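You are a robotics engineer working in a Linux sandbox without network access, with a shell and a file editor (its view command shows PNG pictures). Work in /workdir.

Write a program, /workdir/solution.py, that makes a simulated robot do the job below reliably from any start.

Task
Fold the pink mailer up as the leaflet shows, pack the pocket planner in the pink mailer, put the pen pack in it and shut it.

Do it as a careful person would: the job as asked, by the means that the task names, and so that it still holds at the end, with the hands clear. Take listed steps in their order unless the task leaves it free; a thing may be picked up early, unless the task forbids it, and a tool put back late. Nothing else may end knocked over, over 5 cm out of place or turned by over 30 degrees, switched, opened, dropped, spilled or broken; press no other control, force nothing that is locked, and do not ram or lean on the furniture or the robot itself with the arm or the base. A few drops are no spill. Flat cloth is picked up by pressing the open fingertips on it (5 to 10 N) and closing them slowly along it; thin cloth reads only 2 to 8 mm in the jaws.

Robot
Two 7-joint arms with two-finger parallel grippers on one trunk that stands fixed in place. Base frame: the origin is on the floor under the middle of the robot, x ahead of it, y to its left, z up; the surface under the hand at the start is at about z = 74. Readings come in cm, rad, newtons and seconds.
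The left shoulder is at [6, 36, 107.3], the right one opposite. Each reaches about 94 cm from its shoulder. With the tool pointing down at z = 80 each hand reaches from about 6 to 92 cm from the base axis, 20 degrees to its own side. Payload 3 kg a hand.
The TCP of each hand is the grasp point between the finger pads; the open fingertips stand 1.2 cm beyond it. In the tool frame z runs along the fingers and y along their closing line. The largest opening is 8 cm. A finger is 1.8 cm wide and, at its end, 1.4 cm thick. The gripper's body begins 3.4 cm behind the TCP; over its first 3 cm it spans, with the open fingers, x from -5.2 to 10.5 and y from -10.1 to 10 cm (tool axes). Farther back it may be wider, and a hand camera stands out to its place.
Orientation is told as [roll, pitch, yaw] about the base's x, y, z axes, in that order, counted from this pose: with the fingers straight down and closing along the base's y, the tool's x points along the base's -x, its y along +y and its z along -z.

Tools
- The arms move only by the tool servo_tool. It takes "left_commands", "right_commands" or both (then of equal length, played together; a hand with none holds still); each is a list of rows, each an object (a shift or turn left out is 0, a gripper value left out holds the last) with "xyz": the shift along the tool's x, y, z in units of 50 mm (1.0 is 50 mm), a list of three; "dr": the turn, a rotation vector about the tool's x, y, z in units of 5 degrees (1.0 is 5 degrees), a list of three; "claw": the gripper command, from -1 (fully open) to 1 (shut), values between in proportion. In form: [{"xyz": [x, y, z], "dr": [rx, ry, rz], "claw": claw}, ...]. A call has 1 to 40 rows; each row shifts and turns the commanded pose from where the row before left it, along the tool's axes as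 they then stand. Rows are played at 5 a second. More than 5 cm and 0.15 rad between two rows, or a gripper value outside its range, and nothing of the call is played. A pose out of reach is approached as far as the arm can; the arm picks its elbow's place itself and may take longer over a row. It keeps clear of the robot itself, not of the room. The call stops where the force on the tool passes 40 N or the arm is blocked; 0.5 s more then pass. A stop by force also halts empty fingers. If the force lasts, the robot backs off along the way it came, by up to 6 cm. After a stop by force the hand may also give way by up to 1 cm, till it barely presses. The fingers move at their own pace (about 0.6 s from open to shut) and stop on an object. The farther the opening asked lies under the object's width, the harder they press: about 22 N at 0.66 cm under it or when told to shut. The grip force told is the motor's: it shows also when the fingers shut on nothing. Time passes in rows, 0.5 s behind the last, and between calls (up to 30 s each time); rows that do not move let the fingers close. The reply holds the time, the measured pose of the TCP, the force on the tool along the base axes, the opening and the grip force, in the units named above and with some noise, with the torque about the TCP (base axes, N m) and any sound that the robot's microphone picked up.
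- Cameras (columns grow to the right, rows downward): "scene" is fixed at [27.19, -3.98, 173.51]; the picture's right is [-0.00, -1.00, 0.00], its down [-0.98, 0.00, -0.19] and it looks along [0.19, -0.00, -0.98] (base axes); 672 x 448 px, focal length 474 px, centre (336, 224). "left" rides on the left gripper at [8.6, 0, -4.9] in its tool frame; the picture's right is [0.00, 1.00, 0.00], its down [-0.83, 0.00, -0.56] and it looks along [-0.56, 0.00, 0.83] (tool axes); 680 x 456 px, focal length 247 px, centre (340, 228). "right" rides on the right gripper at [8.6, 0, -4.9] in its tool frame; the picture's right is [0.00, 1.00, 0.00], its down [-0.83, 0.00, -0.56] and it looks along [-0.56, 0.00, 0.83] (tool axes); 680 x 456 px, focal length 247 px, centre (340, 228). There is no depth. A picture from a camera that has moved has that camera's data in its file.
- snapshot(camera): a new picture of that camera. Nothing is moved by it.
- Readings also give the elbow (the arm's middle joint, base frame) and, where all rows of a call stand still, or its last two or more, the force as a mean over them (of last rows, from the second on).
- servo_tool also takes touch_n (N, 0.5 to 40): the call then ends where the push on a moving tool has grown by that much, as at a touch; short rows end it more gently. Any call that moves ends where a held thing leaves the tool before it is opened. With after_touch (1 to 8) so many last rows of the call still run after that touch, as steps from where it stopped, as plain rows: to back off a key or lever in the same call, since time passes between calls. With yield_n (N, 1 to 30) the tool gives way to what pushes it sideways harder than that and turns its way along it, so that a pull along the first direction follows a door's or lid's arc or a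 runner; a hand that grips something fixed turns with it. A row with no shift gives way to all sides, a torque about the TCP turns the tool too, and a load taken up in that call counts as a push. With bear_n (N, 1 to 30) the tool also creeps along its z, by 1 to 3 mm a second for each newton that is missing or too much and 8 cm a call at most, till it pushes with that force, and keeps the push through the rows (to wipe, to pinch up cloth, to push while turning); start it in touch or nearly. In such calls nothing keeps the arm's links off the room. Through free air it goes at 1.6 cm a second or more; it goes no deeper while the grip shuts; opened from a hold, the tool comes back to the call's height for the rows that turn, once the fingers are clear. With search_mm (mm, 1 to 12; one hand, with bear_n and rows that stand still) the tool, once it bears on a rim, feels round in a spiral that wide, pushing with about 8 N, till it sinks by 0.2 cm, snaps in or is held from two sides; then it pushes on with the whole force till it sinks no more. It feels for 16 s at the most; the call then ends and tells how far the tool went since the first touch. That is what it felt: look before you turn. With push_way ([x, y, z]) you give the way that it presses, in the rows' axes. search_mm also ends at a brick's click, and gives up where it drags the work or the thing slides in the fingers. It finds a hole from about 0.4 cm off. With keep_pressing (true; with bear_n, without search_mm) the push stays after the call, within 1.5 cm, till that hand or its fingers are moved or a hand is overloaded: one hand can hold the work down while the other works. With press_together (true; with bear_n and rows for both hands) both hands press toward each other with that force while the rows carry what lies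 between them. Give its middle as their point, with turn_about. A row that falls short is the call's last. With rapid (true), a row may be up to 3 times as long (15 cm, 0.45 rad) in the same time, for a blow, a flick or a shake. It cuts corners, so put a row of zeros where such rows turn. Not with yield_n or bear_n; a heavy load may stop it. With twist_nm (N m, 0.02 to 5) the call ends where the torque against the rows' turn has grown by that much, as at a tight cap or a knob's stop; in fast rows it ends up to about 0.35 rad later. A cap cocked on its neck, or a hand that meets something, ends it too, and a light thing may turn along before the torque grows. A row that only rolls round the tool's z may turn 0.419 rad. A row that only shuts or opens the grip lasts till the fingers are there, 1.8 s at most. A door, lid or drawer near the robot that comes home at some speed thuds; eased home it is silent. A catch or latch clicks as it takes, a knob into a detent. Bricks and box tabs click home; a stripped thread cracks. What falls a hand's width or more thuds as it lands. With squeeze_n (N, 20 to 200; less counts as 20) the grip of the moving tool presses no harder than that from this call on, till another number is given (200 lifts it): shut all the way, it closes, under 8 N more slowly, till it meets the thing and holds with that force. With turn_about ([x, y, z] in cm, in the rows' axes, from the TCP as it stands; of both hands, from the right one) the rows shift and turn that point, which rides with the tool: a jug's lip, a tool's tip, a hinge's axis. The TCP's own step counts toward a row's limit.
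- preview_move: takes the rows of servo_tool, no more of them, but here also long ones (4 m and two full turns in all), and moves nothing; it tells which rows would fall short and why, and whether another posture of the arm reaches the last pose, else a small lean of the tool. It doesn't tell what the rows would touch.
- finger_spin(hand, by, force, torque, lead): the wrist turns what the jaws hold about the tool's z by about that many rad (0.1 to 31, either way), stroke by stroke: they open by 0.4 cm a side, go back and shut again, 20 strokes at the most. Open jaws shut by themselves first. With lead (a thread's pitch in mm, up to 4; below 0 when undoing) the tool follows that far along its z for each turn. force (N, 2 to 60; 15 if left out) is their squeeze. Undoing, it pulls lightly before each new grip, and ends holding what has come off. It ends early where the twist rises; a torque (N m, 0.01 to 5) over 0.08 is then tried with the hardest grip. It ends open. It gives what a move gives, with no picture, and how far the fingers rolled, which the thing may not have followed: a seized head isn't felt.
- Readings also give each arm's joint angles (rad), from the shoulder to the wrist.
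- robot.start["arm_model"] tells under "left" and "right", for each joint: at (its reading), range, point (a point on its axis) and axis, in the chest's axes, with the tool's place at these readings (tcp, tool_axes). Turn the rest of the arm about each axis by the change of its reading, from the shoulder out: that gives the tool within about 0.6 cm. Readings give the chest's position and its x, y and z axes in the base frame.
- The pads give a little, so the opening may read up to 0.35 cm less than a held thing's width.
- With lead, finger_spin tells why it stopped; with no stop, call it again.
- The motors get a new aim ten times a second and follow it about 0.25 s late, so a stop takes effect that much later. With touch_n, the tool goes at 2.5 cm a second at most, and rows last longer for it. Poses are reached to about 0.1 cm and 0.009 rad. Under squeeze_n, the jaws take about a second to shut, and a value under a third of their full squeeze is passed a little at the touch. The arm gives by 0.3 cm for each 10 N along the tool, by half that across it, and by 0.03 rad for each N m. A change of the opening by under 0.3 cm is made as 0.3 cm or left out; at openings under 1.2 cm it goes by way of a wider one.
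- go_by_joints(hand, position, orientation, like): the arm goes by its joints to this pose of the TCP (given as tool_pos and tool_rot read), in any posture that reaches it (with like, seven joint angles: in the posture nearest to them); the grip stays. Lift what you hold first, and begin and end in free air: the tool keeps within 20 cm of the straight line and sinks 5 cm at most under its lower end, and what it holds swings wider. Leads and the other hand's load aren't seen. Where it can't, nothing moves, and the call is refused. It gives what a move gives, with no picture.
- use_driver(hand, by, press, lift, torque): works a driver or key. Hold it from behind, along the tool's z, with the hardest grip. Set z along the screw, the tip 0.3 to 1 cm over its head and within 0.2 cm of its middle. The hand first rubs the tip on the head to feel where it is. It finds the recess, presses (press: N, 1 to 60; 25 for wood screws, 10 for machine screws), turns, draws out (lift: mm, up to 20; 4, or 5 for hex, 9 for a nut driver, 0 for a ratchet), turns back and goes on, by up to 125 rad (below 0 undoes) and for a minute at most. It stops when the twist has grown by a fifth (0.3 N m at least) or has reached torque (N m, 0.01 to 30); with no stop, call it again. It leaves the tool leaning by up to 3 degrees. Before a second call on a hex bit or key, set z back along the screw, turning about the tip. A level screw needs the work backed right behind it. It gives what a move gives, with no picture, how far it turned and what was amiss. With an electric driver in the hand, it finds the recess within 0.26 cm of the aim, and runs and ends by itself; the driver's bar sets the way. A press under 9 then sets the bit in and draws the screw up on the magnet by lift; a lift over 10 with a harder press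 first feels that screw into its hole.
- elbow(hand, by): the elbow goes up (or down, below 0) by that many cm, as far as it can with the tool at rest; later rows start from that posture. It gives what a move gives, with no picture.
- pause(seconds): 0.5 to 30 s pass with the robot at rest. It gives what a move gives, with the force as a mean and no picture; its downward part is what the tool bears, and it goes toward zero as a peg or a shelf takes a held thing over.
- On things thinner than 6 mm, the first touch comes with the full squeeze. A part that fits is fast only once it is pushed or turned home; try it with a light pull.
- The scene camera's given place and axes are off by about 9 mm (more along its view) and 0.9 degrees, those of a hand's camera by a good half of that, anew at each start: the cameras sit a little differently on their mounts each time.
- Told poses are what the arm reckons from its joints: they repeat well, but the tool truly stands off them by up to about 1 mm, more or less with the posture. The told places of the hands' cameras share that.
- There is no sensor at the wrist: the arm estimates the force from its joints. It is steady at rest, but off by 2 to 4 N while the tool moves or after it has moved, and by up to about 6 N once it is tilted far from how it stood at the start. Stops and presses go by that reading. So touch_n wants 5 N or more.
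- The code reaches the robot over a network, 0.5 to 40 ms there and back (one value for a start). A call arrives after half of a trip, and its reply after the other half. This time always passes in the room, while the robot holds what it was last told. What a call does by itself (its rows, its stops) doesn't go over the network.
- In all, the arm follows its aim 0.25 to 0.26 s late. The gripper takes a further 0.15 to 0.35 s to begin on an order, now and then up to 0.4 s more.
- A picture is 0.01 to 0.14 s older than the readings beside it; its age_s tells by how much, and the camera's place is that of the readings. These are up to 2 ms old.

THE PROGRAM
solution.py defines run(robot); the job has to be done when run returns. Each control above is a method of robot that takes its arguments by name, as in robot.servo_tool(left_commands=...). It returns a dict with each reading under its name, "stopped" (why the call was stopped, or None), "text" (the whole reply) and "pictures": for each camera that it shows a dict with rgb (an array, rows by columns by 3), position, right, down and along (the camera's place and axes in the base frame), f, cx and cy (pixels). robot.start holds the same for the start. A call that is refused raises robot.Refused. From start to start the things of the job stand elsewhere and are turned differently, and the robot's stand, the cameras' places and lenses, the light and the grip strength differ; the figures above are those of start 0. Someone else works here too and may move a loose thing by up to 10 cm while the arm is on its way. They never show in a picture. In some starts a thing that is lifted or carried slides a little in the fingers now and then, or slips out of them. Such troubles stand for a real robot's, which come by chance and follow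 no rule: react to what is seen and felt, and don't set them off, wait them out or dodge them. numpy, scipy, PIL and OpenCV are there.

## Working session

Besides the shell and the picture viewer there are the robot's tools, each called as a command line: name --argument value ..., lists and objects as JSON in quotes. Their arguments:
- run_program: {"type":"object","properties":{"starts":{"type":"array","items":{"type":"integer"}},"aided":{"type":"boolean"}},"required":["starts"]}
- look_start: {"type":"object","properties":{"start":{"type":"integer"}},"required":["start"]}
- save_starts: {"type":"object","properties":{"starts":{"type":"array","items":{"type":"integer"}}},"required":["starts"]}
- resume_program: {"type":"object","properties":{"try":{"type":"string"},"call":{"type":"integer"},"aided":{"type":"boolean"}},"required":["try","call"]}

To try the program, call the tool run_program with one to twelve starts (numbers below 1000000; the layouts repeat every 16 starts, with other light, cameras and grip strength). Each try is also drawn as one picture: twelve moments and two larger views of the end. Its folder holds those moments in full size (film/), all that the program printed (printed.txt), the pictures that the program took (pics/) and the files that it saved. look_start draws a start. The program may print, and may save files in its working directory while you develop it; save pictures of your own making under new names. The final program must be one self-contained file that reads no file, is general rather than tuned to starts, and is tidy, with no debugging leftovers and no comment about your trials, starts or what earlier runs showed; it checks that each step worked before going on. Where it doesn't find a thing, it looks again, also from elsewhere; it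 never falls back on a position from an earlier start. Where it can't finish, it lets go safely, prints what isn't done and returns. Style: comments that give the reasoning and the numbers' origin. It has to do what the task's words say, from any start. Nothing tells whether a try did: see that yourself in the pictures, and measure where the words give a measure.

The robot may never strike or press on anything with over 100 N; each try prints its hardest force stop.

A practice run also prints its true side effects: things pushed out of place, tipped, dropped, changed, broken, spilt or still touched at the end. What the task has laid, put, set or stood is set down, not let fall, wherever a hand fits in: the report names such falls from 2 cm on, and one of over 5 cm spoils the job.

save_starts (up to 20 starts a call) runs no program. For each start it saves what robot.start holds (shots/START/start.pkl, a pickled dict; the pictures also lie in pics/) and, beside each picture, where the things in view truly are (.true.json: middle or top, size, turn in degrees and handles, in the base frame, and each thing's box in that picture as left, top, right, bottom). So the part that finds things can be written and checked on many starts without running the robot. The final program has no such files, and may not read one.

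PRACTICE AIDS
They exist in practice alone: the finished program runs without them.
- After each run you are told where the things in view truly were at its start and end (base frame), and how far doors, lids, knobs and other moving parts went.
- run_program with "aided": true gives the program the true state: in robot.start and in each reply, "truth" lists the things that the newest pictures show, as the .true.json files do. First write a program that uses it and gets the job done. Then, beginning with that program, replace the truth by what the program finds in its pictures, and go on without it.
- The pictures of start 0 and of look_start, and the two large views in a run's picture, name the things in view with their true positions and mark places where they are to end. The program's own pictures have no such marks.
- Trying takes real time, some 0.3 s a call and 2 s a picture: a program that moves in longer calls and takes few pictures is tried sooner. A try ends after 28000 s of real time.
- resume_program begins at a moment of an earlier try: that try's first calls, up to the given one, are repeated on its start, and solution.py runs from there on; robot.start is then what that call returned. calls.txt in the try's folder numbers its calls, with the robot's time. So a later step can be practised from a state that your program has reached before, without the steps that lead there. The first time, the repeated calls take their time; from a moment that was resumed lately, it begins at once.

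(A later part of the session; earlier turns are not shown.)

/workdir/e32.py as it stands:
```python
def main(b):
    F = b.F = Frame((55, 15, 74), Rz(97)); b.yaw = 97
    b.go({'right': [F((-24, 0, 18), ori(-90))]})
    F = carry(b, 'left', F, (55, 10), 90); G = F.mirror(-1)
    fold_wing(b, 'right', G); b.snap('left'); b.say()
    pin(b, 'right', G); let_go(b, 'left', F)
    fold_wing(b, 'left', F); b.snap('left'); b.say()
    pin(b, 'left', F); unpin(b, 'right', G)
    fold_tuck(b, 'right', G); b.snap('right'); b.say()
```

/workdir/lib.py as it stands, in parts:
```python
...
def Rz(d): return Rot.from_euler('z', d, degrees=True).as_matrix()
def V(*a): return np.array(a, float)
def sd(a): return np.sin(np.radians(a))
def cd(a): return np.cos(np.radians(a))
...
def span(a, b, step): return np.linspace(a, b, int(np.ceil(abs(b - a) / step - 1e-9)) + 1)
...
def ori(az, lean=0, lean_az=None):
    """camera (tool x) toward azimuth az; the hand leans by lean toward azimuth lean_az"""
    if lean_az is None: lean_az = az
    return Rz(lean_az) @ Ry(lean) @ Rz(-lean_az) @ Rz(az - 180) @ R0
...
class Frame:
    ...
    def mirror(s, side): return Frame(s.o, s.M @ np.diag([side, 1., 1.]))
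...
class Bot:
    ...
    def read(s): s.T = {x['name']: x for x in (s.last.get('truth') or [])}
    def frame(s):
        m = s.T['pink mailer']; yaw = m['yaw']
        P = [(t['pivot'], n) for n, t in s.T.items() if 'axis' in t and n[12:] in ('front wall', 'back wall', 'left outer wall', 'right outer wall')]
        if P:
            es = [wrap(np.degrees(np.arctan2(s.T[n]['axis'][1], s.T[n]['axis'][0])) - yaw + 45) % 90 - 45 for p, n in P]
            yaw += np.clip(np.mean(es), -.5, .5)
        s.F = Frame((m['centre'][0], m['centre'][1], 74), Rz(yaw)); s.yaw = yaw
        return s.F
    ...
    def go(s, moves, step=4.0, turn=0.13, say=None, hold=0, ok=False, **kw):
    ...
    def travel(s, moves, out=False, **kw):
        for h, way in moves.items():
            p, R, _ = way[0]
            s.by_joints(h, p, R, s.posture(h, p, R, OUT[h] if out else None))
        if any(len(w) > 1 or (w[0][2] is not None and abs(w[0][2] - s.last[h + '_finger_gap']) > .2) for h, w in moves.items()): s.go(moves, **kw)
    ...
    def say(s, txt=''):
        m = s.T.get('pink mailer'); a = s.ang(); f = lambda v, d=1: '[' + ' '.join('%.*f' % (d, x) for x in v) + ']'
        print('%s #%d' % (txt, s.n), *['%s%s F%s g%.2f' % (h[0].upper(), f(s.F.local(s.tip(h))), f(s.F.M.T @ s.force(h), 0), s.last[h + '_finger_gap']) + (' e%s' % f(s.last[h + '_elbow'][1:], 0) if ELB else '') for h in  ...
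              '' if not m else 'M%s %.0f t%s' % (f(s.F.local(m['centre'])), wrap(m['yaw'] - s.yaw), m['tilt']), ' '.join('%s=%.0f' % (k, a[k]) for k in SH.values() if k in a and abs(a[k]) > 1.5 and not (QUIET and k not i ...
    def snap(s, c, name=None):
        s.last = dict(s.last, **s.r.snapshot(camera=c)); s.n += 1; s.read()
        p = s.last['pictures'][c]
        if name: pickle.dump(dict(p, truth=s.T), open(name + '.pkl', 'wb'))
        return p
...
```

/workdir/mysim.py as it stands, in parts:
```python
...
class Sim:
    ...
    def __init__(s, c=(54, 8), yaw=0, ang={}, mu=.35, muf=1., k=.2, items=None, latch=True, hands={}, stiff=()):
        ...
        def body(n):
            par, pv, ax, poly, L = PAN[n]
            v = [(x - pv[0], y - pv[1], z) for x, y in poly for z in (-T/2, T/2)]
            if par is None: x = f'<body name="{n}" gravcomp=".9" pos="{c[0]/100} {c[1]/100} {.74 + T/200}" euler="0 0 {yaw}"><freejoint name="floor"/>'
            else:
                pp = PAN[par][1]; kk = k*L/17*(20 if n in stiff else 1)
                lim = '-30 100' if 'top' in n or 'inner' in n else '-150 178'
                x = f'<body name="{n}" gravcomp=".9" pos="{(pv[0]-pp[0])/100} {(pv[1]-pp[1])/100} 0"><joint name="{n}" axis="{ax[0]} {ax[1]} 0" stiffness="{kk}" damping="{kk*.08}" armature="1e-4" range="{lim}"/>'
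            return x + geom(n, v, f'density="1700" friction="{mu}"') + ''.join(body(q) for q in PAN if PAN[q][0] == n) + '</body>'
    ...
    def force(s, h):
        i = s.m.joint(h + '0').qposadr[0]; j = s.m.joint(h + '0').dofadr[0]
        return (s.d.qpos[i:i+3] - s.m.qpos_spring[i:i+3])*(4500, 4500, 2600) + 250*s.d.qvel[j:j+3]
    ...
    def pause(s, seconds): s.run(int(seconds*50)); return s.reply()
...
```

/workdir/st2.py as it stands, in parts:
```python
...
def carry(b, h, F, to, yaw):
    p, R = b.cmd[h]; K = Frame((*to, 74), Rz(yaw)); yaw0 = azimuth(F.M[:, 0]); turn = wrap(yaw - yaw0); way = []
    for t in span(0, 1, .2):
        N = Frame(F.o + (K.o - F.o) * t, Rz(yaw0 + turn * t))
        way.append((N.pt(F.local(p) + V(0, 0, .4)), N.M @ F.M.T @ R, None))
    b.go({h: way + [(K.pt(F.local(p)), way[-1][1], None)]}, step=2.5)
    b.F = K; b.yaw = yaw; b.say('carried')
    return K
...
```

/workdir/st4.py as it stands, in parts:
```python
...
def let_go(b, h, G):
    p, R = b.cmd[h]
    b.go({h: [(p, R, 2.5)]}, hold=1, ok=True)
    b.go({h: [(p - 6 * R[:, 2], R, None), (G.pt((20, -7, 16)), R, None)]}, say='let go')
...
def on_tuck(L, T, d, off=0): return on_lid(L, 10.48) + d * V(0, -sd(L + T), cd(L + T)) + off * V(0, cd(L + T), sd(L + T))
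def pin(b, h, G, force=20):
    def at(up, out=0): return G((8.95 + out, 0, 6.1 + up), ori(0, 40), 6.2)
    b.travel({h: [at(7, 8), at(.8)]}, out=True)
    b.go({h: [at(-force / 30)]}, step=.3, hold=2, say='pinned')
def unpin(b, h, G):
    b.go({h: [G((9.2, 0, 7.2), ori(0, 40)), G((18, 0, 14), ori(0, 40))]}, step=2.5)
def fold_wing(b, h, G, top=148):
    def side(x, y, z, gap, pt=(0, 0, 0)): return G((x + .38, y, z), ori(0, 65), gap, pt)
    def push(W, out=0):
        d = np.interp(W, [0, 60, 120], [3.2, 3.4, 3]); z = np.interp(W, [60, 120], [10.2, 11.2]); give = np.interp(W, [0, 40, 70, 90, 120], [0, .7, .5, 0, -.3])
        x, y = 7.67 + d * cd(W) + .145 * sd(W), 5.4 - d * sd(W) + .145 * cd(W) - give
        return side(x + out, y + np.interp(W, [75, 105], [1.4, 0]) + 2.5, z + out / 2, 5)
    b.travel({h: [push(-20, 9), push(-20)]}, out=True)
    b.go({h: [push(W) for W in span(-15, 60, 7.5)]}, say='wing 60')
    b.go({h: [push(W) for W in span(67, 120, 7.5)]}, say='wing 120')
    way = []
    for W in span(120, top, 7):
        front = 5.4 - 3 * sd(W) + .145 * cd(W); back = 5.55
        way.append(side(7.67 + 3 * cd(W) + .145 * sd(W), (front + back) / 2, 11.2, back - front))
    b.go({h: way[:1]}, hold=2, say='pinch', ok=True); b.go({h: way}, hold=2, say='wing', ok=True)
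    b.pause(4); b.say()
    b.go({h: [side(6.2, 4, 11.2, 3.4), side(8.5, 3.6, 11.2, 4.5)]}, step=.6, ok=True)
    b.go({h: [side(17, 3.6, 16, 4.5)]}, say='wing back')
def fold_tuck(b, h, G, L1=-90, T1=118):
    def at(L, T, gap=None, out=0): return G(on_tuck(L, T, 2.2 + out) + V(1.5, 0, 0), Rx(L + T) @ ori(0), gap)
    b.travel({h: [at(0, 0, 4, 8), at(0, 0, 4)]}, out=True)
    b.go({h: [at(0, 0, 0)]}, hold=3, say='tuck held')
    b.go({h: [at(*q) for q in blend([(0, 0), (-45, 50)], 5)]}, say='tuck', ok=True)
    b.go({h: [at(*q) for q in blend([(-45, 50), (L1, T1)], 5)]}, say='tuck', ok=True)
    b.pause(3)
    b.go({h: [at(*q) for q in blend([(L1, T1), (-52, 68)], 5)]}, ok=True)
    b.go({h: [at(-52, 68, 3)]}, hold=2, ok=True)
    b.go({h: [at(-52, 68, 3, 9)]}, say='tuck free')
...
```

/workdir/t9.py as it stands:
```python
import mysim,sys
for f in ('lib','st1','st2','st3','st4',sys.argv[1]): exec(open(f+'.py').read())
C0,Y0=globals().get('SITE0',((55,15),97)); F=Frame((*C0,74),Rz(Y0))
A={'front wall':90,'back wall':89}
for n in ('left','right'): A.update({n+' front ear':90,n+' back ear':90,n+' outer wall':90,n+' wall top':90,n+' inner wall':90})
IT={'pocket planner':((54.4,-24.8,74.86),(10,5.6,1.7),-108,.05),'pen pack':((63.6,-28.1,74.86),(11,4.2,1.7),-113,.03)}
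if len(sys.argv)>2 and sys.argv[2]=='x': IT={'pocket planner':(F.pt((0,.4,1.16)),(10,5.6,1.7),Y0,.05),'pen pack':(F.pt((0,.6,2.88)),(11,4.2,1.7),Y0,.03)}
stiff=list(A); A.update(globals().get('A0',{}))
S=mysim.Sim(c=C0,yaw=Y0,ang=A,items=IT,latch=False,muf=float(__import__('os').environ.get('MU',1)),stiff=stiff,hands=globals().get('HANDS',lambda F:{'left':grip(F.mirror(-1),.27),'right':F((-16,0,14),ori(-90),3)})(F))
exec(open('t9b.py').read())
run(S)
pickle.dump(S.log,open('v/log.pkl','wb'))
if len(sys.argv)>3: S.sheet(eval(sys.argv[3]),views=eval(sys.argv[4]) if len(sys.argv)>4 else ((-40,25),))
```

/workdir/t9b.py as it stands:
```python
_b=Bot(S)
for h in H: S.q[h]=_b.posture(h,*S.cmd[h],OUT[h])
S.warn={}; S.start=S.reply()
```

```bash
cd /workdir; python - <<'E'
s=open('st4.py').read()
s=s.replace("""    b.go({h: [at(-force / 30)]}, step=.3, hold=2, say='pinned')
""","""    rest = b.force(h)[2]; z = -.3
    for i in range(3):
        b.go({h: [at(z)]}, step=.3, hold=3, say='pinned')
        short = force - (b.force(h)[2] - rest)
        if short < 4: break
        z -= min(short, 18) / 32
""").replace("def pin(b, h, G, force=20)","def pin(b, h, G, force=24)")
open('st4.py','w').write(s)
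s=open('mysim.py').read()
s=s.replace("(20 if n in stiff else 1)","(200 if n in stiff and 'wall' in n and n[:4] in('left','righ') else 20 if n in stiff else 1)")
open('mysim.py','w').write(s)
s=open('e32.py').read()
s=s.replace("    b.go({'right': [F((-24, 0, 18), ori(-90))]})\n","    b.travel({'right': [F((-26, 0, 18), ori(-90))]})\n")
open('e32.py','w').write(s)
E
MU=.8 python t9.py e32 x | cut -c1-200 | tail -n +9
```

```text
 #10 L[5.1 -5.5 3.6] F[7 -4 5] g0.32 R[-5.7 4.7 11.2] F[-7 2 0] g1.97 M[0.2 0.0 0.4] -2 t2 lW=136
wing back #12 L[5.0 -5.4 3.5] F[0 -0 4] g0.29 R[-17.4 3.6 16.0] F[-0 -0 0] g4.50 M[-0.1 -0.0 0.3] 0 t1 lW=80
 #13 L[5.0 -5.4 3.5] F[0 -0 4] g0.29 R[-17.4 3.6 16.0] F[-0 -0 0] g4.50 M[-0.1 -0.0 0.3] 0 t1 lW=80
  NOTE 16 touch {left lid wing|right box  0}
pinned #16 L[5.0 -5.4 3.5] F[-1 -0 2] g0.29 R[-9.0 -0.0 6.0] F[-1 -0 6] g6.20 M[0.0 -0.0 0.1] 0 t0 lW=80
pinned #17 L[5.0 -5.4 3.5] F[-3 -0 2] g0.29 R[-9.0 -0.0 6.0] F[-3 -2 20] g6.19 M[-0.0 -0.0 0.1] 0 t0 lW=80
pinned #18 L[5.0 -5.4 3.5] F[-3 -0 2] g0.29 R[-9.0 -0.1 6.0] F[-3 -2 22] g6.19 M[-0.0 -0.0 0.1] 0 t0 lW=80
let go #20 L[19.5 -7.0 14.9] F[0 -0 0] g2.50 R[-9.0 0.1 5.8] F[-1 4 17] g6.15 M[0.3 -0.2 0.1] -2 t0 lW=80
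  NOTE 23 touch {left mid1|right lid wing  0.9}
wing 60 #23 L[9.9 5.9 10.2] F[3 1 0] g4.99 R[-9.0 0.0 5.7] F[-2 2 16] g6.17 M[0.4 -0.4 0.2] -3 t0 L=18 lW=80 rW=34
  NOTE 24 touch {left lid wing|right box  6.7}
wing 120 #24 L[7.1 5.5 11.5] F[20 2 7] g4.98 R[-9.3 0.0 5.9] F[-18 1 21] g6.13 M[0.3 -0.0 1.2] -0 t7 L=27 lW=90 rW=89
  NOTE 25 touch {left lid wing|right box  8.9}
pinch #25 L[7.2 4.2 11.5] F[22 3 7] g2.79 R[-9.3 -0.0 5.9] F[-17 -1 21] g6.13 M[0.4 -0.1 1.3] -0 t8 L=29 lW=90 rW=89
  NOTE 26 touch {left lid wing|right box  20.3} STOP limit force in row 4 (left)
wing #26 L[7.0 4.4 11.7] F[14 1 0] g2.14 R[-9.3 -0.1 5.8] F[-17 -5 18] g6.12 M[0.6 0.3 1.5] 3 t9 L=30 lW=87 rW=92
 #27 L[7.0 4.4 11.7] F[14 1 1] g2.14 R[-9.3 -0.1 5.8] F[-17 -5 18] g6.11 M[0.6 0.3 1.5] 3 t9 L=31 lW=87 rW=92
  NOTE 28 touch {left lid wing|right box  15.3}
wing back #29 L[17.1 3.5 16.0] F[0 -0 0] g4.50 R[-9.0 0.0 5.5] F[-1 2 10] g6.17 M[0.9 -1.0 0.1] -6 t0 L=15 lW=80 rW=52
 #30 L[17.1 3.5 16.0] F[0 -0 0] g4.50 R[-9.0 0.0 5.5] F[-1 2 10] g6.17 M[0.9 -1.0 0.1] -6 t0 L=15 lW=80 rW=52
pinned #33 L[9.2 0.1 6.3] F[12 2 12] g6.23 R[-9.1 -0.2 5.6] F[-7 -7 12] g6.31 M[0.4 -0.9 0.1] -3 t0 L=21 lW=80 rW=71
pinned #34 L[9.2 0.0 6.2] F[11 -0 25] g6.22 R[-9.1 -0.2 5.6] F[-7 -7 10] g6.31 M[0.4 -0.9 0.1] -3 t0 L=21 lW=80 rW=75
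pinned #35 L[9.2 0.0 6.2] F[11 -0 34] g6.22 R[-9.1 -0.2 5.6] F[-7 -6 12] g6.30 M[0.4 -0.9 0.1] -3 t0 L=21 lW=80 rW=77
  JOINTS 37 right [-0.17  0.53  1.11  1.82 -0.53  1.13 -0.44] [-0.17  0.53  1.11  1.82 -0.53  1.13 -0.44] [ 26.08 -31.87 132.73] None 0.01 touch {left box|right lid wing  42.8}
tuck held #39 L[9.0 -0.0 4.9] F[-0 0 0] g6.20 R[-1.5 5.4 18.7] F[0 0 -0] g-0.14 M[-9.5 -0.9 0.1] -6 t0 L=15 lW=80 rW=52
tuck #40 L[9.0 -0.0 4.9] F[-0 0 0] g6.20 R[-1.5 12.6 15.7] F[-0 0 -0] g-0.14 M[-9.5 -0.9 0.1] -6 t0 L=15 lW=80 rW=52
  NOTE 41 touch {lid|right body  1.1}
tuck #41 L[9.0 -0.0 4.9] F[-0 0 0] g6.20 R[-1.5 14.9 8.0] F[0 0 0] g-0.14 M[-9.5 -1.2 0.1] -7 t0 L=23 lW=80 rW=51
tuck free #45 L[9.0 -0.0 4.9] F[-0 0 0] g6.20 R[-1.5 10.6 23.3] F[0 -0 0] g3.00 M[-9.5 -1.3 0.1] -8 t0 L=15 lW=80 rW=52
 #46 L[9.0 -0.0 4.9] F[-0 0 0] g6.20 R[-1.5 10.6 23.3] F[0 -0 0] g3.00 M[-9.5 -1.3 0.1] -8 t0 L=15 lW=80 rW=52
```

```bash
cd /workdir; python - <<'E'
s=open('st4.py').read()
a=s.index("def fold_wing("); c=s.index("def fold_tuck(")
s=s[:a]+'''def start_wings(b, F, top=110, rest=60):
    G = {'left': F, 'right': F.mirror(-1)}
    def at(h, W, gap=None, out=0):
        R = Rz(-W) @ ori(0, 45)
        return G[h](V(7.67 + 3.4 * cd(W), 5.4 - 3.4 * sd(W), 12.3) - out * R[:, 2], R, gap)
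    b.travel({h: [at(h, 0, 4, 10), at(h, 0, 4)] for h in H}, out=True)
    b.go({h: [at(h, 0, 0)] for h in H}, hold=3, say='wings held')
    for h in H:
        b.go({h: [at(h, W) for W in span(0, top, 7)]}, say='wing', ok=True)
        b.pause(3)
        b.go({h: [at(h, W) for W in span(top, 45 if h == 'left' else rest, 7)]}, ok=True)
    b.go({'left': [at('left', W) for W in span(45, rest, 7)]}, ok=True)
    b.go({h: [at(h, rest, 2.5)] for h in H}, hold=2, ok=True)
    b.go({h: [at(h, rest, 2.5, 6), at(h, 30, 2.5, 12)] for h in H}, say='wings free')
def crease_wings(b, F, top=148):
    G = {'left': F, 'right': F.mirror(-1)}
    def both(path): return {h: [G[h]((x + .38, y - gap / 2, z), ori(0, 65), gap) for x, y, z, gap in path] for h in H}
    def push(W):
        d = np.interp(W, [80, 100, 120], [3.8, 3.2, 3.8])
        y = 5.4 - d * sd(W) + .145 * cd(W) + np.interp(W, [70, 100], [1.4, 0])
        back = y + 4.2 if W <= 100 else np.interp(W, [100, 115], [6.4, 5.55])
        return 7.67 + d * cd(W) + .145 * sd(W), back, 11.5, back - y
    x, y, z, gap = push(40)
    b.travel(both([(x + 8, y, z + 4, gap), (x, y, z, gap)]), out=True)
    b.go(both([push(W) for W in span(45, 100, 7)]), say='100', ok=True)
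    b.go(both([push(W) for W in span(103, 120, 3)]), say='120', ok=True)
    b.go(both([push(W) for W in span(123, top, 3)]), hold=2, say='top', ok=True)
    b.pause(4); b.say()
    b.go(both([push(W) for W in span(top - 4, 70, 4)]), ok=True)
    b.go(both([(x + 8, y, z + 4, None)]) if 0 else both([(x + 8, y, z + 4, gap)]), say='wings back')
'''+s[c:]
s=s.replace("ori(0, 40), 6.2)","ori(0, 44), 6.2)").replace("ori(0, 40))","ori(0, 44))")
open('st4.py','w').write(s)
E
cat > e32.py <<'E'
def main(b):
    F = b.F = Frame((55, 15, 74), Rz(97)); b.yaw = 97
    b.travel({'right': [F((-26, 0, 18), ori(-90))]})
    F = carry(b, 'left', F, (55, 5), 90); G = F.mirror(-1)
    let_go(b, 'left', F)
    start_wings(b, F); b.snap('left'); F = b.frame(); print(F.o, b.yaw)
    crease_wings(b, F); b.snap('left'); F = b.frame(); print(F.o, b.yaw); G = F.mirror(-1)
    pin(b, 'left', F)
    fold_tuck(b, 'right', G); b.snap('right'); b.say()
E
MU=.8 python t9.py e32 x | cut -c1-200
```

```text
carried #3 L[5.0 -5.4 3.4] F[0 -0 -0] g0.29 R[-15.8 -3.2 18.0] F[0 0 0] g3.00 M[-0.0 -0.0 0.1] 0 t0 
let go #5 L[19.5 -7.0 14.9] F[0 -0 0] g2.50 R[-15.8 -3.2 18.0] F[0 0 0] g3.00 M[-0.0 -0.0 0.1] 0 t0 
  ELBOW 13 [ 26.28 -41.75 132.25]
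  ELBOW 14 [ 26.28 -41.75 132.25]
wings held #14 L[11.1 5.4 12.3] F[-0 -0 -0] g0.29 R[-11.1 5.4 12.3] F[1 0 0] g0.28 M[-0.0 -0.1 0.1] -0 t0 
wing #15 L[6.5 2.2 12.3] F[-1 -1 -0] g0.29 R[-11.0 5.4 12.3] F[1 1 -0] g0.29 M[-0.0 -0.1 0.1] -0 t0 rW=110
wing #18 L[10.1 3.0 12.3] F[1 1 -0] g0.29 R[-6.5 2.2 12.3] F[-1 -1 -0] g0.29 M[0.1 -0.1 0.1] 0 t0 lW=109 rW=46
  NOTE 20  WARN {hands 1.6}
wings free #23 L[18.0 -0.5 20.8] F[0 0 0] g2.50 R[-18.0 -0.5 20.8] F[-0 0 0] g2.50 M[0.0 -0.1 0.1] 0 t0 lW=62 rW=62
[55.14  5.   74.  ] 90.24101899823697
  JOINTS 25 left [ 1.83 -0.49 -1.73  2.37  0.31  0.67 -2.28] [ 1.83 -0.49 -1.73  2.37  0.31  0.67 -2.28] [ 17.95  49.34 134.61] None 0.01  WARN {elbow -41.2}
  JOINTS 26 left [ 1.83 -0.3  -1.7   2.42  0.59  0.59 -2.49] [ 1.83 -0.3  -1.7   2.42  0.59  0.59 -2.49] [ 16.56  44.   137.15] None 0.00  WARN {elbow -41.2}
  JOINTS 27 left [ 1.3   0.1  -1.18  2.39  1.01  0.79 -2.72] [ 1.3   0.1  -1.18  2.39  1.01  0.79 -2.72] [ 15.01  32.01 138.44] None 0.02  WARN {elbow -41.2}
  JOINTS 28 left [ 1.09  0.06 -0.93  2.39  0.81  0.71 -2.49] [ 1.09  0.06 -0.93  2.39  0.81  0.71 -2.49] [ 14.97  33.21 138.58] None 0.00  WARN {elbow -41.2}
  JOINTS 29 left [ 0.35  0.05 -0.17  2.35  0.38  0.77 -1.99] [ 0.35  0.05 -0.17  2.35  0.38  0.77 -1.99] [ 15.69  33.92 138.42] None 0.00  WARN {elbow -41.2}
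  JOINTS 30 left [-0.56  0.14  0.62  2.52  0.64  0.91 -2.14] [-0.56  0.14  0.62  2.52  0.64  0.91 -2.14] [ 17.79  37.75 137.71] None 0.00  WARN {elbow -41.2}
  JOINTS 31 left [-1.07  0.32  1.02  2.52  0.69  0.92 -2.21] [-1.07  0.32  1.02  2.52  0.69  0.92 -2.21] [ 18.9   44.89 135.96] None 0.01  WARN {elbow -41.2}
  JOINTS 32 left [-1.46  0.75  1.32  2.56  0.66  0.68 -2.3 ] [-1.46  0.75  1.32  2.56  0.66  0.68 -2.3 ] [ 16.47  57.96 129.09] None 0.02  WARN {elbow -41.2}
  JOINTS 33 right [-0.43  0.24  0.57  2.48  1.41  1.01 -2.62] [-0.43  0.24  0.57  2.48  1.41  1.01 -2.62] [ 20.85 -37.86 136.33] None 0.01  WARN {elbow -41.2}
100 #35 L[7.7 4.3 11.5] F[3 0 -0] g4.20 R[-7.7 4.3 11.5] F[-3 0 -0] g4.20 M[-0.0 -0.8 0.1] -0 t0 lW=101 rW=101
120 #36 L[6.4 3.8 11.5] F[5 -0 0] g3.52 R[-6.4 3.8 11.5] F[-5 -0 0] g3.52 M[-0.0 -1.4 0.1] -0 t0 lW=129 rW=129
top #37 L[5.0 4.4 11.5] F[5 -0 -0] g2.33 R[-5.0 4.4 11.5] F[-5 -0 -0] g2.33 M[-0.0 -0.7 0.1] 0 t0 L=-3 lW=148 rW=147
 #38 L[5.0 4.4 11.5] F[4 -0 -0] g2.33 R[-5.0 4.4 11.5] F[-4 -0 -0] g2.33 M[-0.0 -0.7 0.1] 0 t0 L=-3 lW=148 rW=147
wings back #40 L[19.1 6.6 15.5] F[0 0 0] g4.20 R[-19.1 6.6 15.5] F[-0 0 0] g4.20 M[0.0 -0.2 0.1] 0 t0 lW=88 rW=88
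[55.35  5.01 74.  ] 90.24384994981489
pinned #44 L[9.0 -0.0 6.0] F[1 -0 6] g6.20 R[-19.1 6.8 15.5] F[-0 -0 0] g4.20 M[0.0 -0.0 0.1] -0 t0 lW=88 rW=88
pinned #45 L[9.0 -0.0 6.0] F[2 -0 19] g6.20 R[-19.1 6.8 15.5] F[-0 -0 0] g4.20 M[0.0 -0.0 0.1] -0 t0 lW=88 rW=88
pinned #46 L[9.0 -0.0 6.0] F[2 -0 23] g6.20 R[-19.1 6.8 15.5] F[-0 -0 0] g4.20 M[0.0 -0.0 0.1] -0 t0 lW=88 rW=88
tuck held #50 L[9.0 0.0 6.0] F[2 -0 23] g6.20 R[-1.5 5.4 18.7] F[-0 0 -0] g0.28 M[-0.0 0.0 0.1] -0 t0 lW=88 rW=88
tuck #51 L[9.0 0.0 5.9] F[3 -1 20] g6.20 R[-1.5 12.6 15.8] F[1 0 2] g0.27 M[-0.0 0.1 0.1] -0 t0 L=-42 T=49 lW=88 rW=88
tuck #52 L[9.0 0.0 5.9] F[3 0 21] g6.19 R[-1.5 14.9 8.1] F[-2 4 3] g0.27 M[-0.1 0.0 0.1] -0 t0 L=-89 T=116 lW=88 rW=88
tuck free #56 L[9.0 0.0 5.9] F[3 1 20] g6.19 R[-1.5 10.6 23.3] F[-0 -0 0] g3.00 M[-0.1 0.0 0.1] -0 t0 L=-51 T=66 lW=88 rW=88
 #57 L[9.0 0.0 5.9] F[3 1 20] g6.19 R[-1.5 10.6 23.3] F[-0 -0 0] g3.00 M[-0.1 0.0 0.1] -0 t0 L=-51 T=66 lW=88 rW=88
```

```bash
cd /workdir && ls && cat lib.py
```

```text
e1.py
e10.py
e11.py
e12.py
e13.py
e14.py
e15.py
e16.py
e17.py
e18.py
e19.py
e2.py
e20.py
e21.py
e22.py
e23.py
e24.py
e25.py
e26.py
e27.py
e28.py
e29.py
e3.py
e30.py
e31.py
e32.py
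e4.py
e5.py
e6.py
e7.py
e8.py
e9.py
fit2.py
fit3.py
fit4.py
fitmeet.py
g1.py
g2.py
g3.py
g4.py
g5.py
g6.py
g7.py
kin.py
last.sh
lib.py
lib0.py
lib1.py
lib2.py
meet2.pkl
mysim.py
o1.py
o2.py
o3.py
pics
runs
s1.pkl
s2.pkl
s3.pkl
shots
solution.py
st1.py
st2.py
st3.py
st4.py
start0
t1.py
t2.py
t3.py
t4.py
t5.py
t6.py
t7.py
t8.py
t9.py
t9b.py
v
import numpy as np, cv2, pickle
from scipy.optimize import least_squares
from scipy.spatial.transform import Rotation as Rot
np.set_printoptions(precision=2, suppress=True, linewidth=200)
R0 = np.diag([-1., 1., -1.])
def Rx(d): return Rot.from_euler('x', d, degrees=True).as_matrix()
def Ry(d): return Rot.from_euler('y', d, degrees=True).as_matrix()
def Rz(d): return Rot.from_euler('z', d, degrees=True).as_matrix()
def V(*a): return np.array(a, float)
def sd(a): return np.sin(np.radians(a))
def cd(a): return np.cos(np.radians(a))
def wrap(a): return (a + 180) % 360 - 180
def span(a, b, step): return np.linspace(a, b, int(np.ceil(abs(b - a) / step - 1e-9)) + 1)
ELB = False; QUIET = True
OUT = {'left': 58, 'right': -38}; RIGHT_ELBOW = -39
CAM = V(8.6, 0, -4.9)
TIP = 1.23
H = ('left', 'right')
SH = {'front wall': 'F', 'back wall': 'B', 'lid': 'L', 'tuck flap': 'T', 'left front ear': 'lf', 'right front ear': 'rf', 'left back ear': 'lb', 'right back ear': 'rb',
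      'left outer wall': 'lO', 'left wall top': 'lT', 'left inner wall': 'lI', 'right outer wall': 'rO', 'right wall top': 'rT', 'right inner wall': 'rI', 'left lid wing': 'lW', 'right lid wing': 'rW'}
def ori(az, lean=0, lean_az=None):
    """camera (tool x) toward azimuth az; the hand leans by lean toward azimuth lean_az"""
    if lean_az is None: lean_az = az
    return Rz(lean_az) @ Ry(lean) @ Rz(-lean_az) @ Rz(az - 180) @ R0
def azimuth(v): return np.degrees(np.arctan2(v[1], v[0]))
def easy_az(h, p):
    side = 1 if h == 'left' else -1
    return 180 - 50 * side + 1.3 * azimuth(p - V(6, 36 * side, 0))
def twist(h, p, R): return wrap(azimuth(R[:, 0]) - easy_az(h, p))
class Fail(Exception): pass
class Frame:
    def __init__(s, o, M): s.o = np.array(o, float); s.M = M
    def sub(s, o=(0, 0, 0), turn=0): return Frame(s.pt(o), s.M @ Rz(turn))
    def mirror(s, side): return Frame(s.o, s.M @ np.diag([side, 1., 1.]))
    def pt(s, p): return s.o + s.M @ np.array(p, float)
    def local(s, p): return s.M.T @ (np.array(p, float) - s.o)
    def __call__(s, p, R, gap=None, pt=(0, 0, 0)):
        """waypoint that puts the tool point pt (from the tip centre) at p"""
        tcp = s.pt(np.array(p, float) - R @ (np.array(pt, float) + V(0, 0, TIP)))
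        return (tcp, s.M @ R @ np.diag([1, np.sign(np.linalg.det(s.M)), 1]), gap)
class Bot:
    def __init__(s, robot):
        s.r = robot; s.last = robot.start; s.model = robot.start.get('arm_model') or pickle.load(open('/workdir/shots/1/start.pkl', 'rb'))['arm_model']; s.cmd = {}; s.n = 0; s.T = {}; s.F = Frame((0, 0, 74), np.eye(3))
        for h in H: s.sync(h)
        s.read()
    def read(s): s.T = {x['name']: x for x in (s.last.get('truth') or [])}
    def frame(s):
        m = s.T['pink mailer']; yaw = m['yaw']
        P = [(t['pivot'], n) for n, t in s.T.items() if 'axis' in t and n[12:] in ('front wall', 'back wall', 'left outer wall', 'right outer wall')]
        if P:
            es = [wrap(np.degrees(np.arctan2(s.T[n]['axis'][1], s.T[n]['axis'][0])) - yaw + 45) % 90 - 45 for p, n in P]
            yaw += np.clip(np.mean(es), -.5, .5)
        s.F = Frame((m['centre'][0], m['centre'][1], 74), Rz(yaw)); s.yaw = yaw
        return s.F
    def sync(s, h): s.cmd[h] = s.pose(h)
    def pose(s, h): return np.array(s.last[h + '_tool_pos'], float), Rot.from_euler('xyz', s.last[h + '_tool_rot']).as_matrix() @ R0
    def tip(s, h):
        p, R = s.pose(h); return p + TIP * R[:, 2]
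    def force(s, h): return np.array(s.last[h + '_wrist_force'])
    def go(s, moves, step=4.0, turn=0.13, say=None, hold=0, ok=False, **kw):
        W = {h: list(w) for h, w in moves.items()}
        K = max(len(w) for w in W.values())
        for h in W: W[h] += [W[h][-1]] * (K - len(W[h]))
        rows = {h: [] for h in W}; ends = {h: [] for h in W}; cur = {h: s.cmd[h] for h in W}
        for k in range(K):
            rv = {h: Rot.from_matrix(cur[h][1].T @ W[h][k][1]).as_rotvec() for h in W}
            n = max(1, int(np.ceil(max(max(np.linalg.norm(W[h][k][0] - cur[h][0]) / step, np.linalg.norm(rv[h]) / turn) for h in W) - 1e-6)))
            for h in W:
                p, R = cur[h]; d = (W[h][k][0] - p) / n
                for i in range(n):
                    row = {'xyz': list(R.T @ d / 5), 'dr': list(np.degrees(rv[h] / n) / 5)}
                    if W[h][k][2] is not None: row['claw'] = float(1 - W[h][k][2] / 4)
                    rows[h].append(row); R = R @ Rot.from_rotvec(rv[h] / n).as_matrix(); p = p + d
                    ends[h].append((p, R))
                cur[h] = (p, R)
        for h in W:
            rows[h] += [{}] * hold; ends[h] += [ends[h][-1]] * hold
        N = len(rows[h]); notes = []
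        for i in range(0, N, 40):
            s.last = s.r.servo_tool(**{h + '_commands': rows[h][i:i + 40] for h in W}, **kw); s.n += 1
            for h in W: s.cmd[h] = ends[h][min(N, i + 40) - 1]
            notes += [l for l in s.last['text'].split('\n') if l and not any(k in l.split(':')[0] for k in ('time_s', 'tool_pos', 'tool_rot', 'wrist_force', 'mean force', 'torque', 'finger_gap', 'grip_force', 'joint angles', 'elbow', 'chest', 'joints allow', 'stops so far', 'stopped in'))]
            if s.last['stopped']:
                notes.append('STOP ' + s.last['stopped'][:100])
                for h in W: s.sync(h)
                break
            if 'out of reach' in s.last['text']:
                for h in W: s.sync(h)
                break
        if notes: print('  NOTE', s.n, *notes)
        s.read()
        if s.last['right_elbow'][1] < -41.5 and 'right' in W: print('  ELBOW', s.n, V(*s.last['right_elbow']))
        if say is not None: s.say(say)
        if not ok and 'touch_n' not in kw and (s.last['stopped'] or 'out of reach' in s.last['text']): s.say('FAIL'); print([s.last[h + '_joint angles'] for h in H]); raise Fail
        return s.last
    def chain(s, h, q):
        m = s.model[h]; R, t = np.array(s.last.get('chest axes', np.eye(3))).T, np.array(s.last.get('chest position', (0, 0, 107.3)))
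        turns = Rot.from_rotvec(np.array(m['axis']) * (q - m['at'])[:, None]).as_matrix()
        for i, (r, p) in enumerate(zip(turns, np.array(m['point']))):
            if i == 3: elbow = t + R @ p
            t = t + R @ (p - r @ p); R = R @ r
        return t + R @ m['tcp'], R @ np.array(m['tool_axes']).T, elbow
    def posture(s, h, p, R, elbow=None, near=None):
        lo, hi = np.array(s.model[h]['range']).T; mid, half = (lo + hi) / 2, (hi - lo) / 2
        def misfit(x):
            t, M, e = s.chain(h, x)
            wish = .5 * (x - near) if near is not None else .3 * x[2] if elbow is None else .04 * (e[1] - elbow)
            return np.r_[2 * (t - p), 60 * Rot.from_matrix(M @ R.T).as_rotvec(), wish, ((x - mid) / half) ** 9, .3 * max(0, RIGHT_ELBOW - e[1]), .05 * x[[0, 2, 4]]]
        az = np.radians(azimuth(p - 20 * R[:, 2] - V(6, 36 if h == 'left' else -36, 0)))
        seeds = [near] if near is not None else [V(az, .5, 0, 1.9, 0, 1, j) for j in (-2.5, -.8, .9)]
        fit = min((least_squares(misfit, np.clip(x, lo + .1, hi - .1), bounds=(lo + .05, hi - .05), max_nfev=40, ftol=1e-4) for x in seeds), key=lambda r: r.cost)
        if np.abs(fit.fun[:6]).max() > 1: print('  NOTE poor posture', h, fit.fun[:6])
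        return fit.x
    def by_joints(s, h, p, R, like):
        q, p0 = V(*s.last[h + '_joint angles']), s.cmd[h][0]
        t, M, _ = s.chain(h, (q + like) / 2); off = t - (p0 + p) / 2; d = p - p0
        off -= d * (off @ d) / (d @ d + 25)
        if np.linalg.norm(off) > 3.5:
            s.by_joints(h, t - off, M, s.posture(h, t - off, M, near=(q + like) / 2))
            return s.by_joints(h, p, R, like)
        s.last = s.r.go_by_joints(hand=h, position=list(p), orientation=list(Rot.from_matrix(R @ R0).as_euler('xyz')), like=list(like)); s.n += 1; s.read()
        s.cmd[h] = (p, R)
        if ELB or s.last['stopped'] or np.abs(like - s.last[h + '_joint angles']).max() > .25 or s.last['text'].startswith(' WARN') or s.last['text'].startswith('touch'): print('  JOINTS', s.n, h, like, V(*s.last[h + '_joint angles']), V(*s.last[h + '_elbow']), s.last['stopped'], '%.2f' % np.linalg.norm(s.pose(h)[0] - p), s.last['text'] if len(s.last['text']) < 200 else '')
        if s.last['stopped']: raise Fail
    def travel(s, moves, out=False, **kw):
        for h, way in moves.items():
            p, R, _ = way[0]
            s.by_joints(h, p, R, s.posture(h, p, R, OUT[h] if out else None))
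        if any(len(w) > 1 or (w[0][2] is not None and abs(w[0][2] - s.last[h + '_finger_gap']) > .2) for h, w in moves.items()): s.go(moves, **kw)
    def wing_out(s, h, touching=True):
        like = s.posture(h, *s.cmd[h], OUT[h])
        s.last = s.r.elbow(hand=h, by=float(s.chain(h, like)[2][2] - s.last[h + '_elbow'][2])); s.n += 1; s.read()
    def pause(s, t):
        s.last = s.r.pause(seconds=t); s.n += 1; s.read()
        if 'heard' in s.last['text']: print('  NOTE', [l for l in s.last['text'].split('\n') if 'heard' in l])
    def ang(s): return {SH[n[12:]]: t['now'] for n, t in s.T.items() if n[12:] in SH}
    def say(s, txt=''):
        m = s.T.get('pink mailer'); a = s.ang(); f = lambda v, d=1: '[' + ' '.join('%.*f' % (d, x) for x in v) + ']'
        print('%s #%d' % (txt, s.n), *['%s%s F%s g%.2f' % (h[0].upper(), f(s.F.local(s.tip(h))), f(s.F.M.T @ s.force(h), 0), s.last[h + '_finger_gap']) + (' e%s' % f(s.last[h + '_elbow'][1:], 0) if ELB else '') for h in H],
              '' if not m else 'M%s %.0f t%s' % (f(s.F.local(m['centre'])), wrap(m['yaw'] - s.yaw), m['tilt']), ' '.join('%s=%.0f' % (k, a[k]) for k in SH.values() if k in a and abs(a[k]) > 1.5 and not (QUIET and k not in ('L', 'T', 'lW', 'rW') and abs(a[k] - 90) < 4)))
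    def snap(s, c, name=None):
        s.last = dict(s.last, **s.r.snapshot(camera=c)); s.n += 1; s.read()
        p = s.last['pictures'][c]
        if name: pickle.dump(dict(p, truth=s.T), open(name + '.pkl', 'wb'))
        return p
    def overview(s, c=None):
        if c is None: c = s.frame().pt((0, 5, 0))
        s.travel({'left': [(V(*c[:2], 74) + V(2, 0, 28), Ry(30) @ R0, 8)], 'right': [(V(45, -30, 105), R0, 8)]})
        s.snap('left'); return s.frame()
BOARD = .29
FRONT = V(-.9, 0, 0)     # fingertip edge on the side away from the camera
def blend(keys, step):
    out = []
    for a, c in zip(keys, keys[1:]):
        a, c = V(*a), V(*c)
        out += [a + (c - a) * t for t in span(0, 1, step / max(step, np.abs(c - a).max()))[1:]]
    return out
def run(robot):
    try: main(Bot(robot))
    except Fail: pass
```

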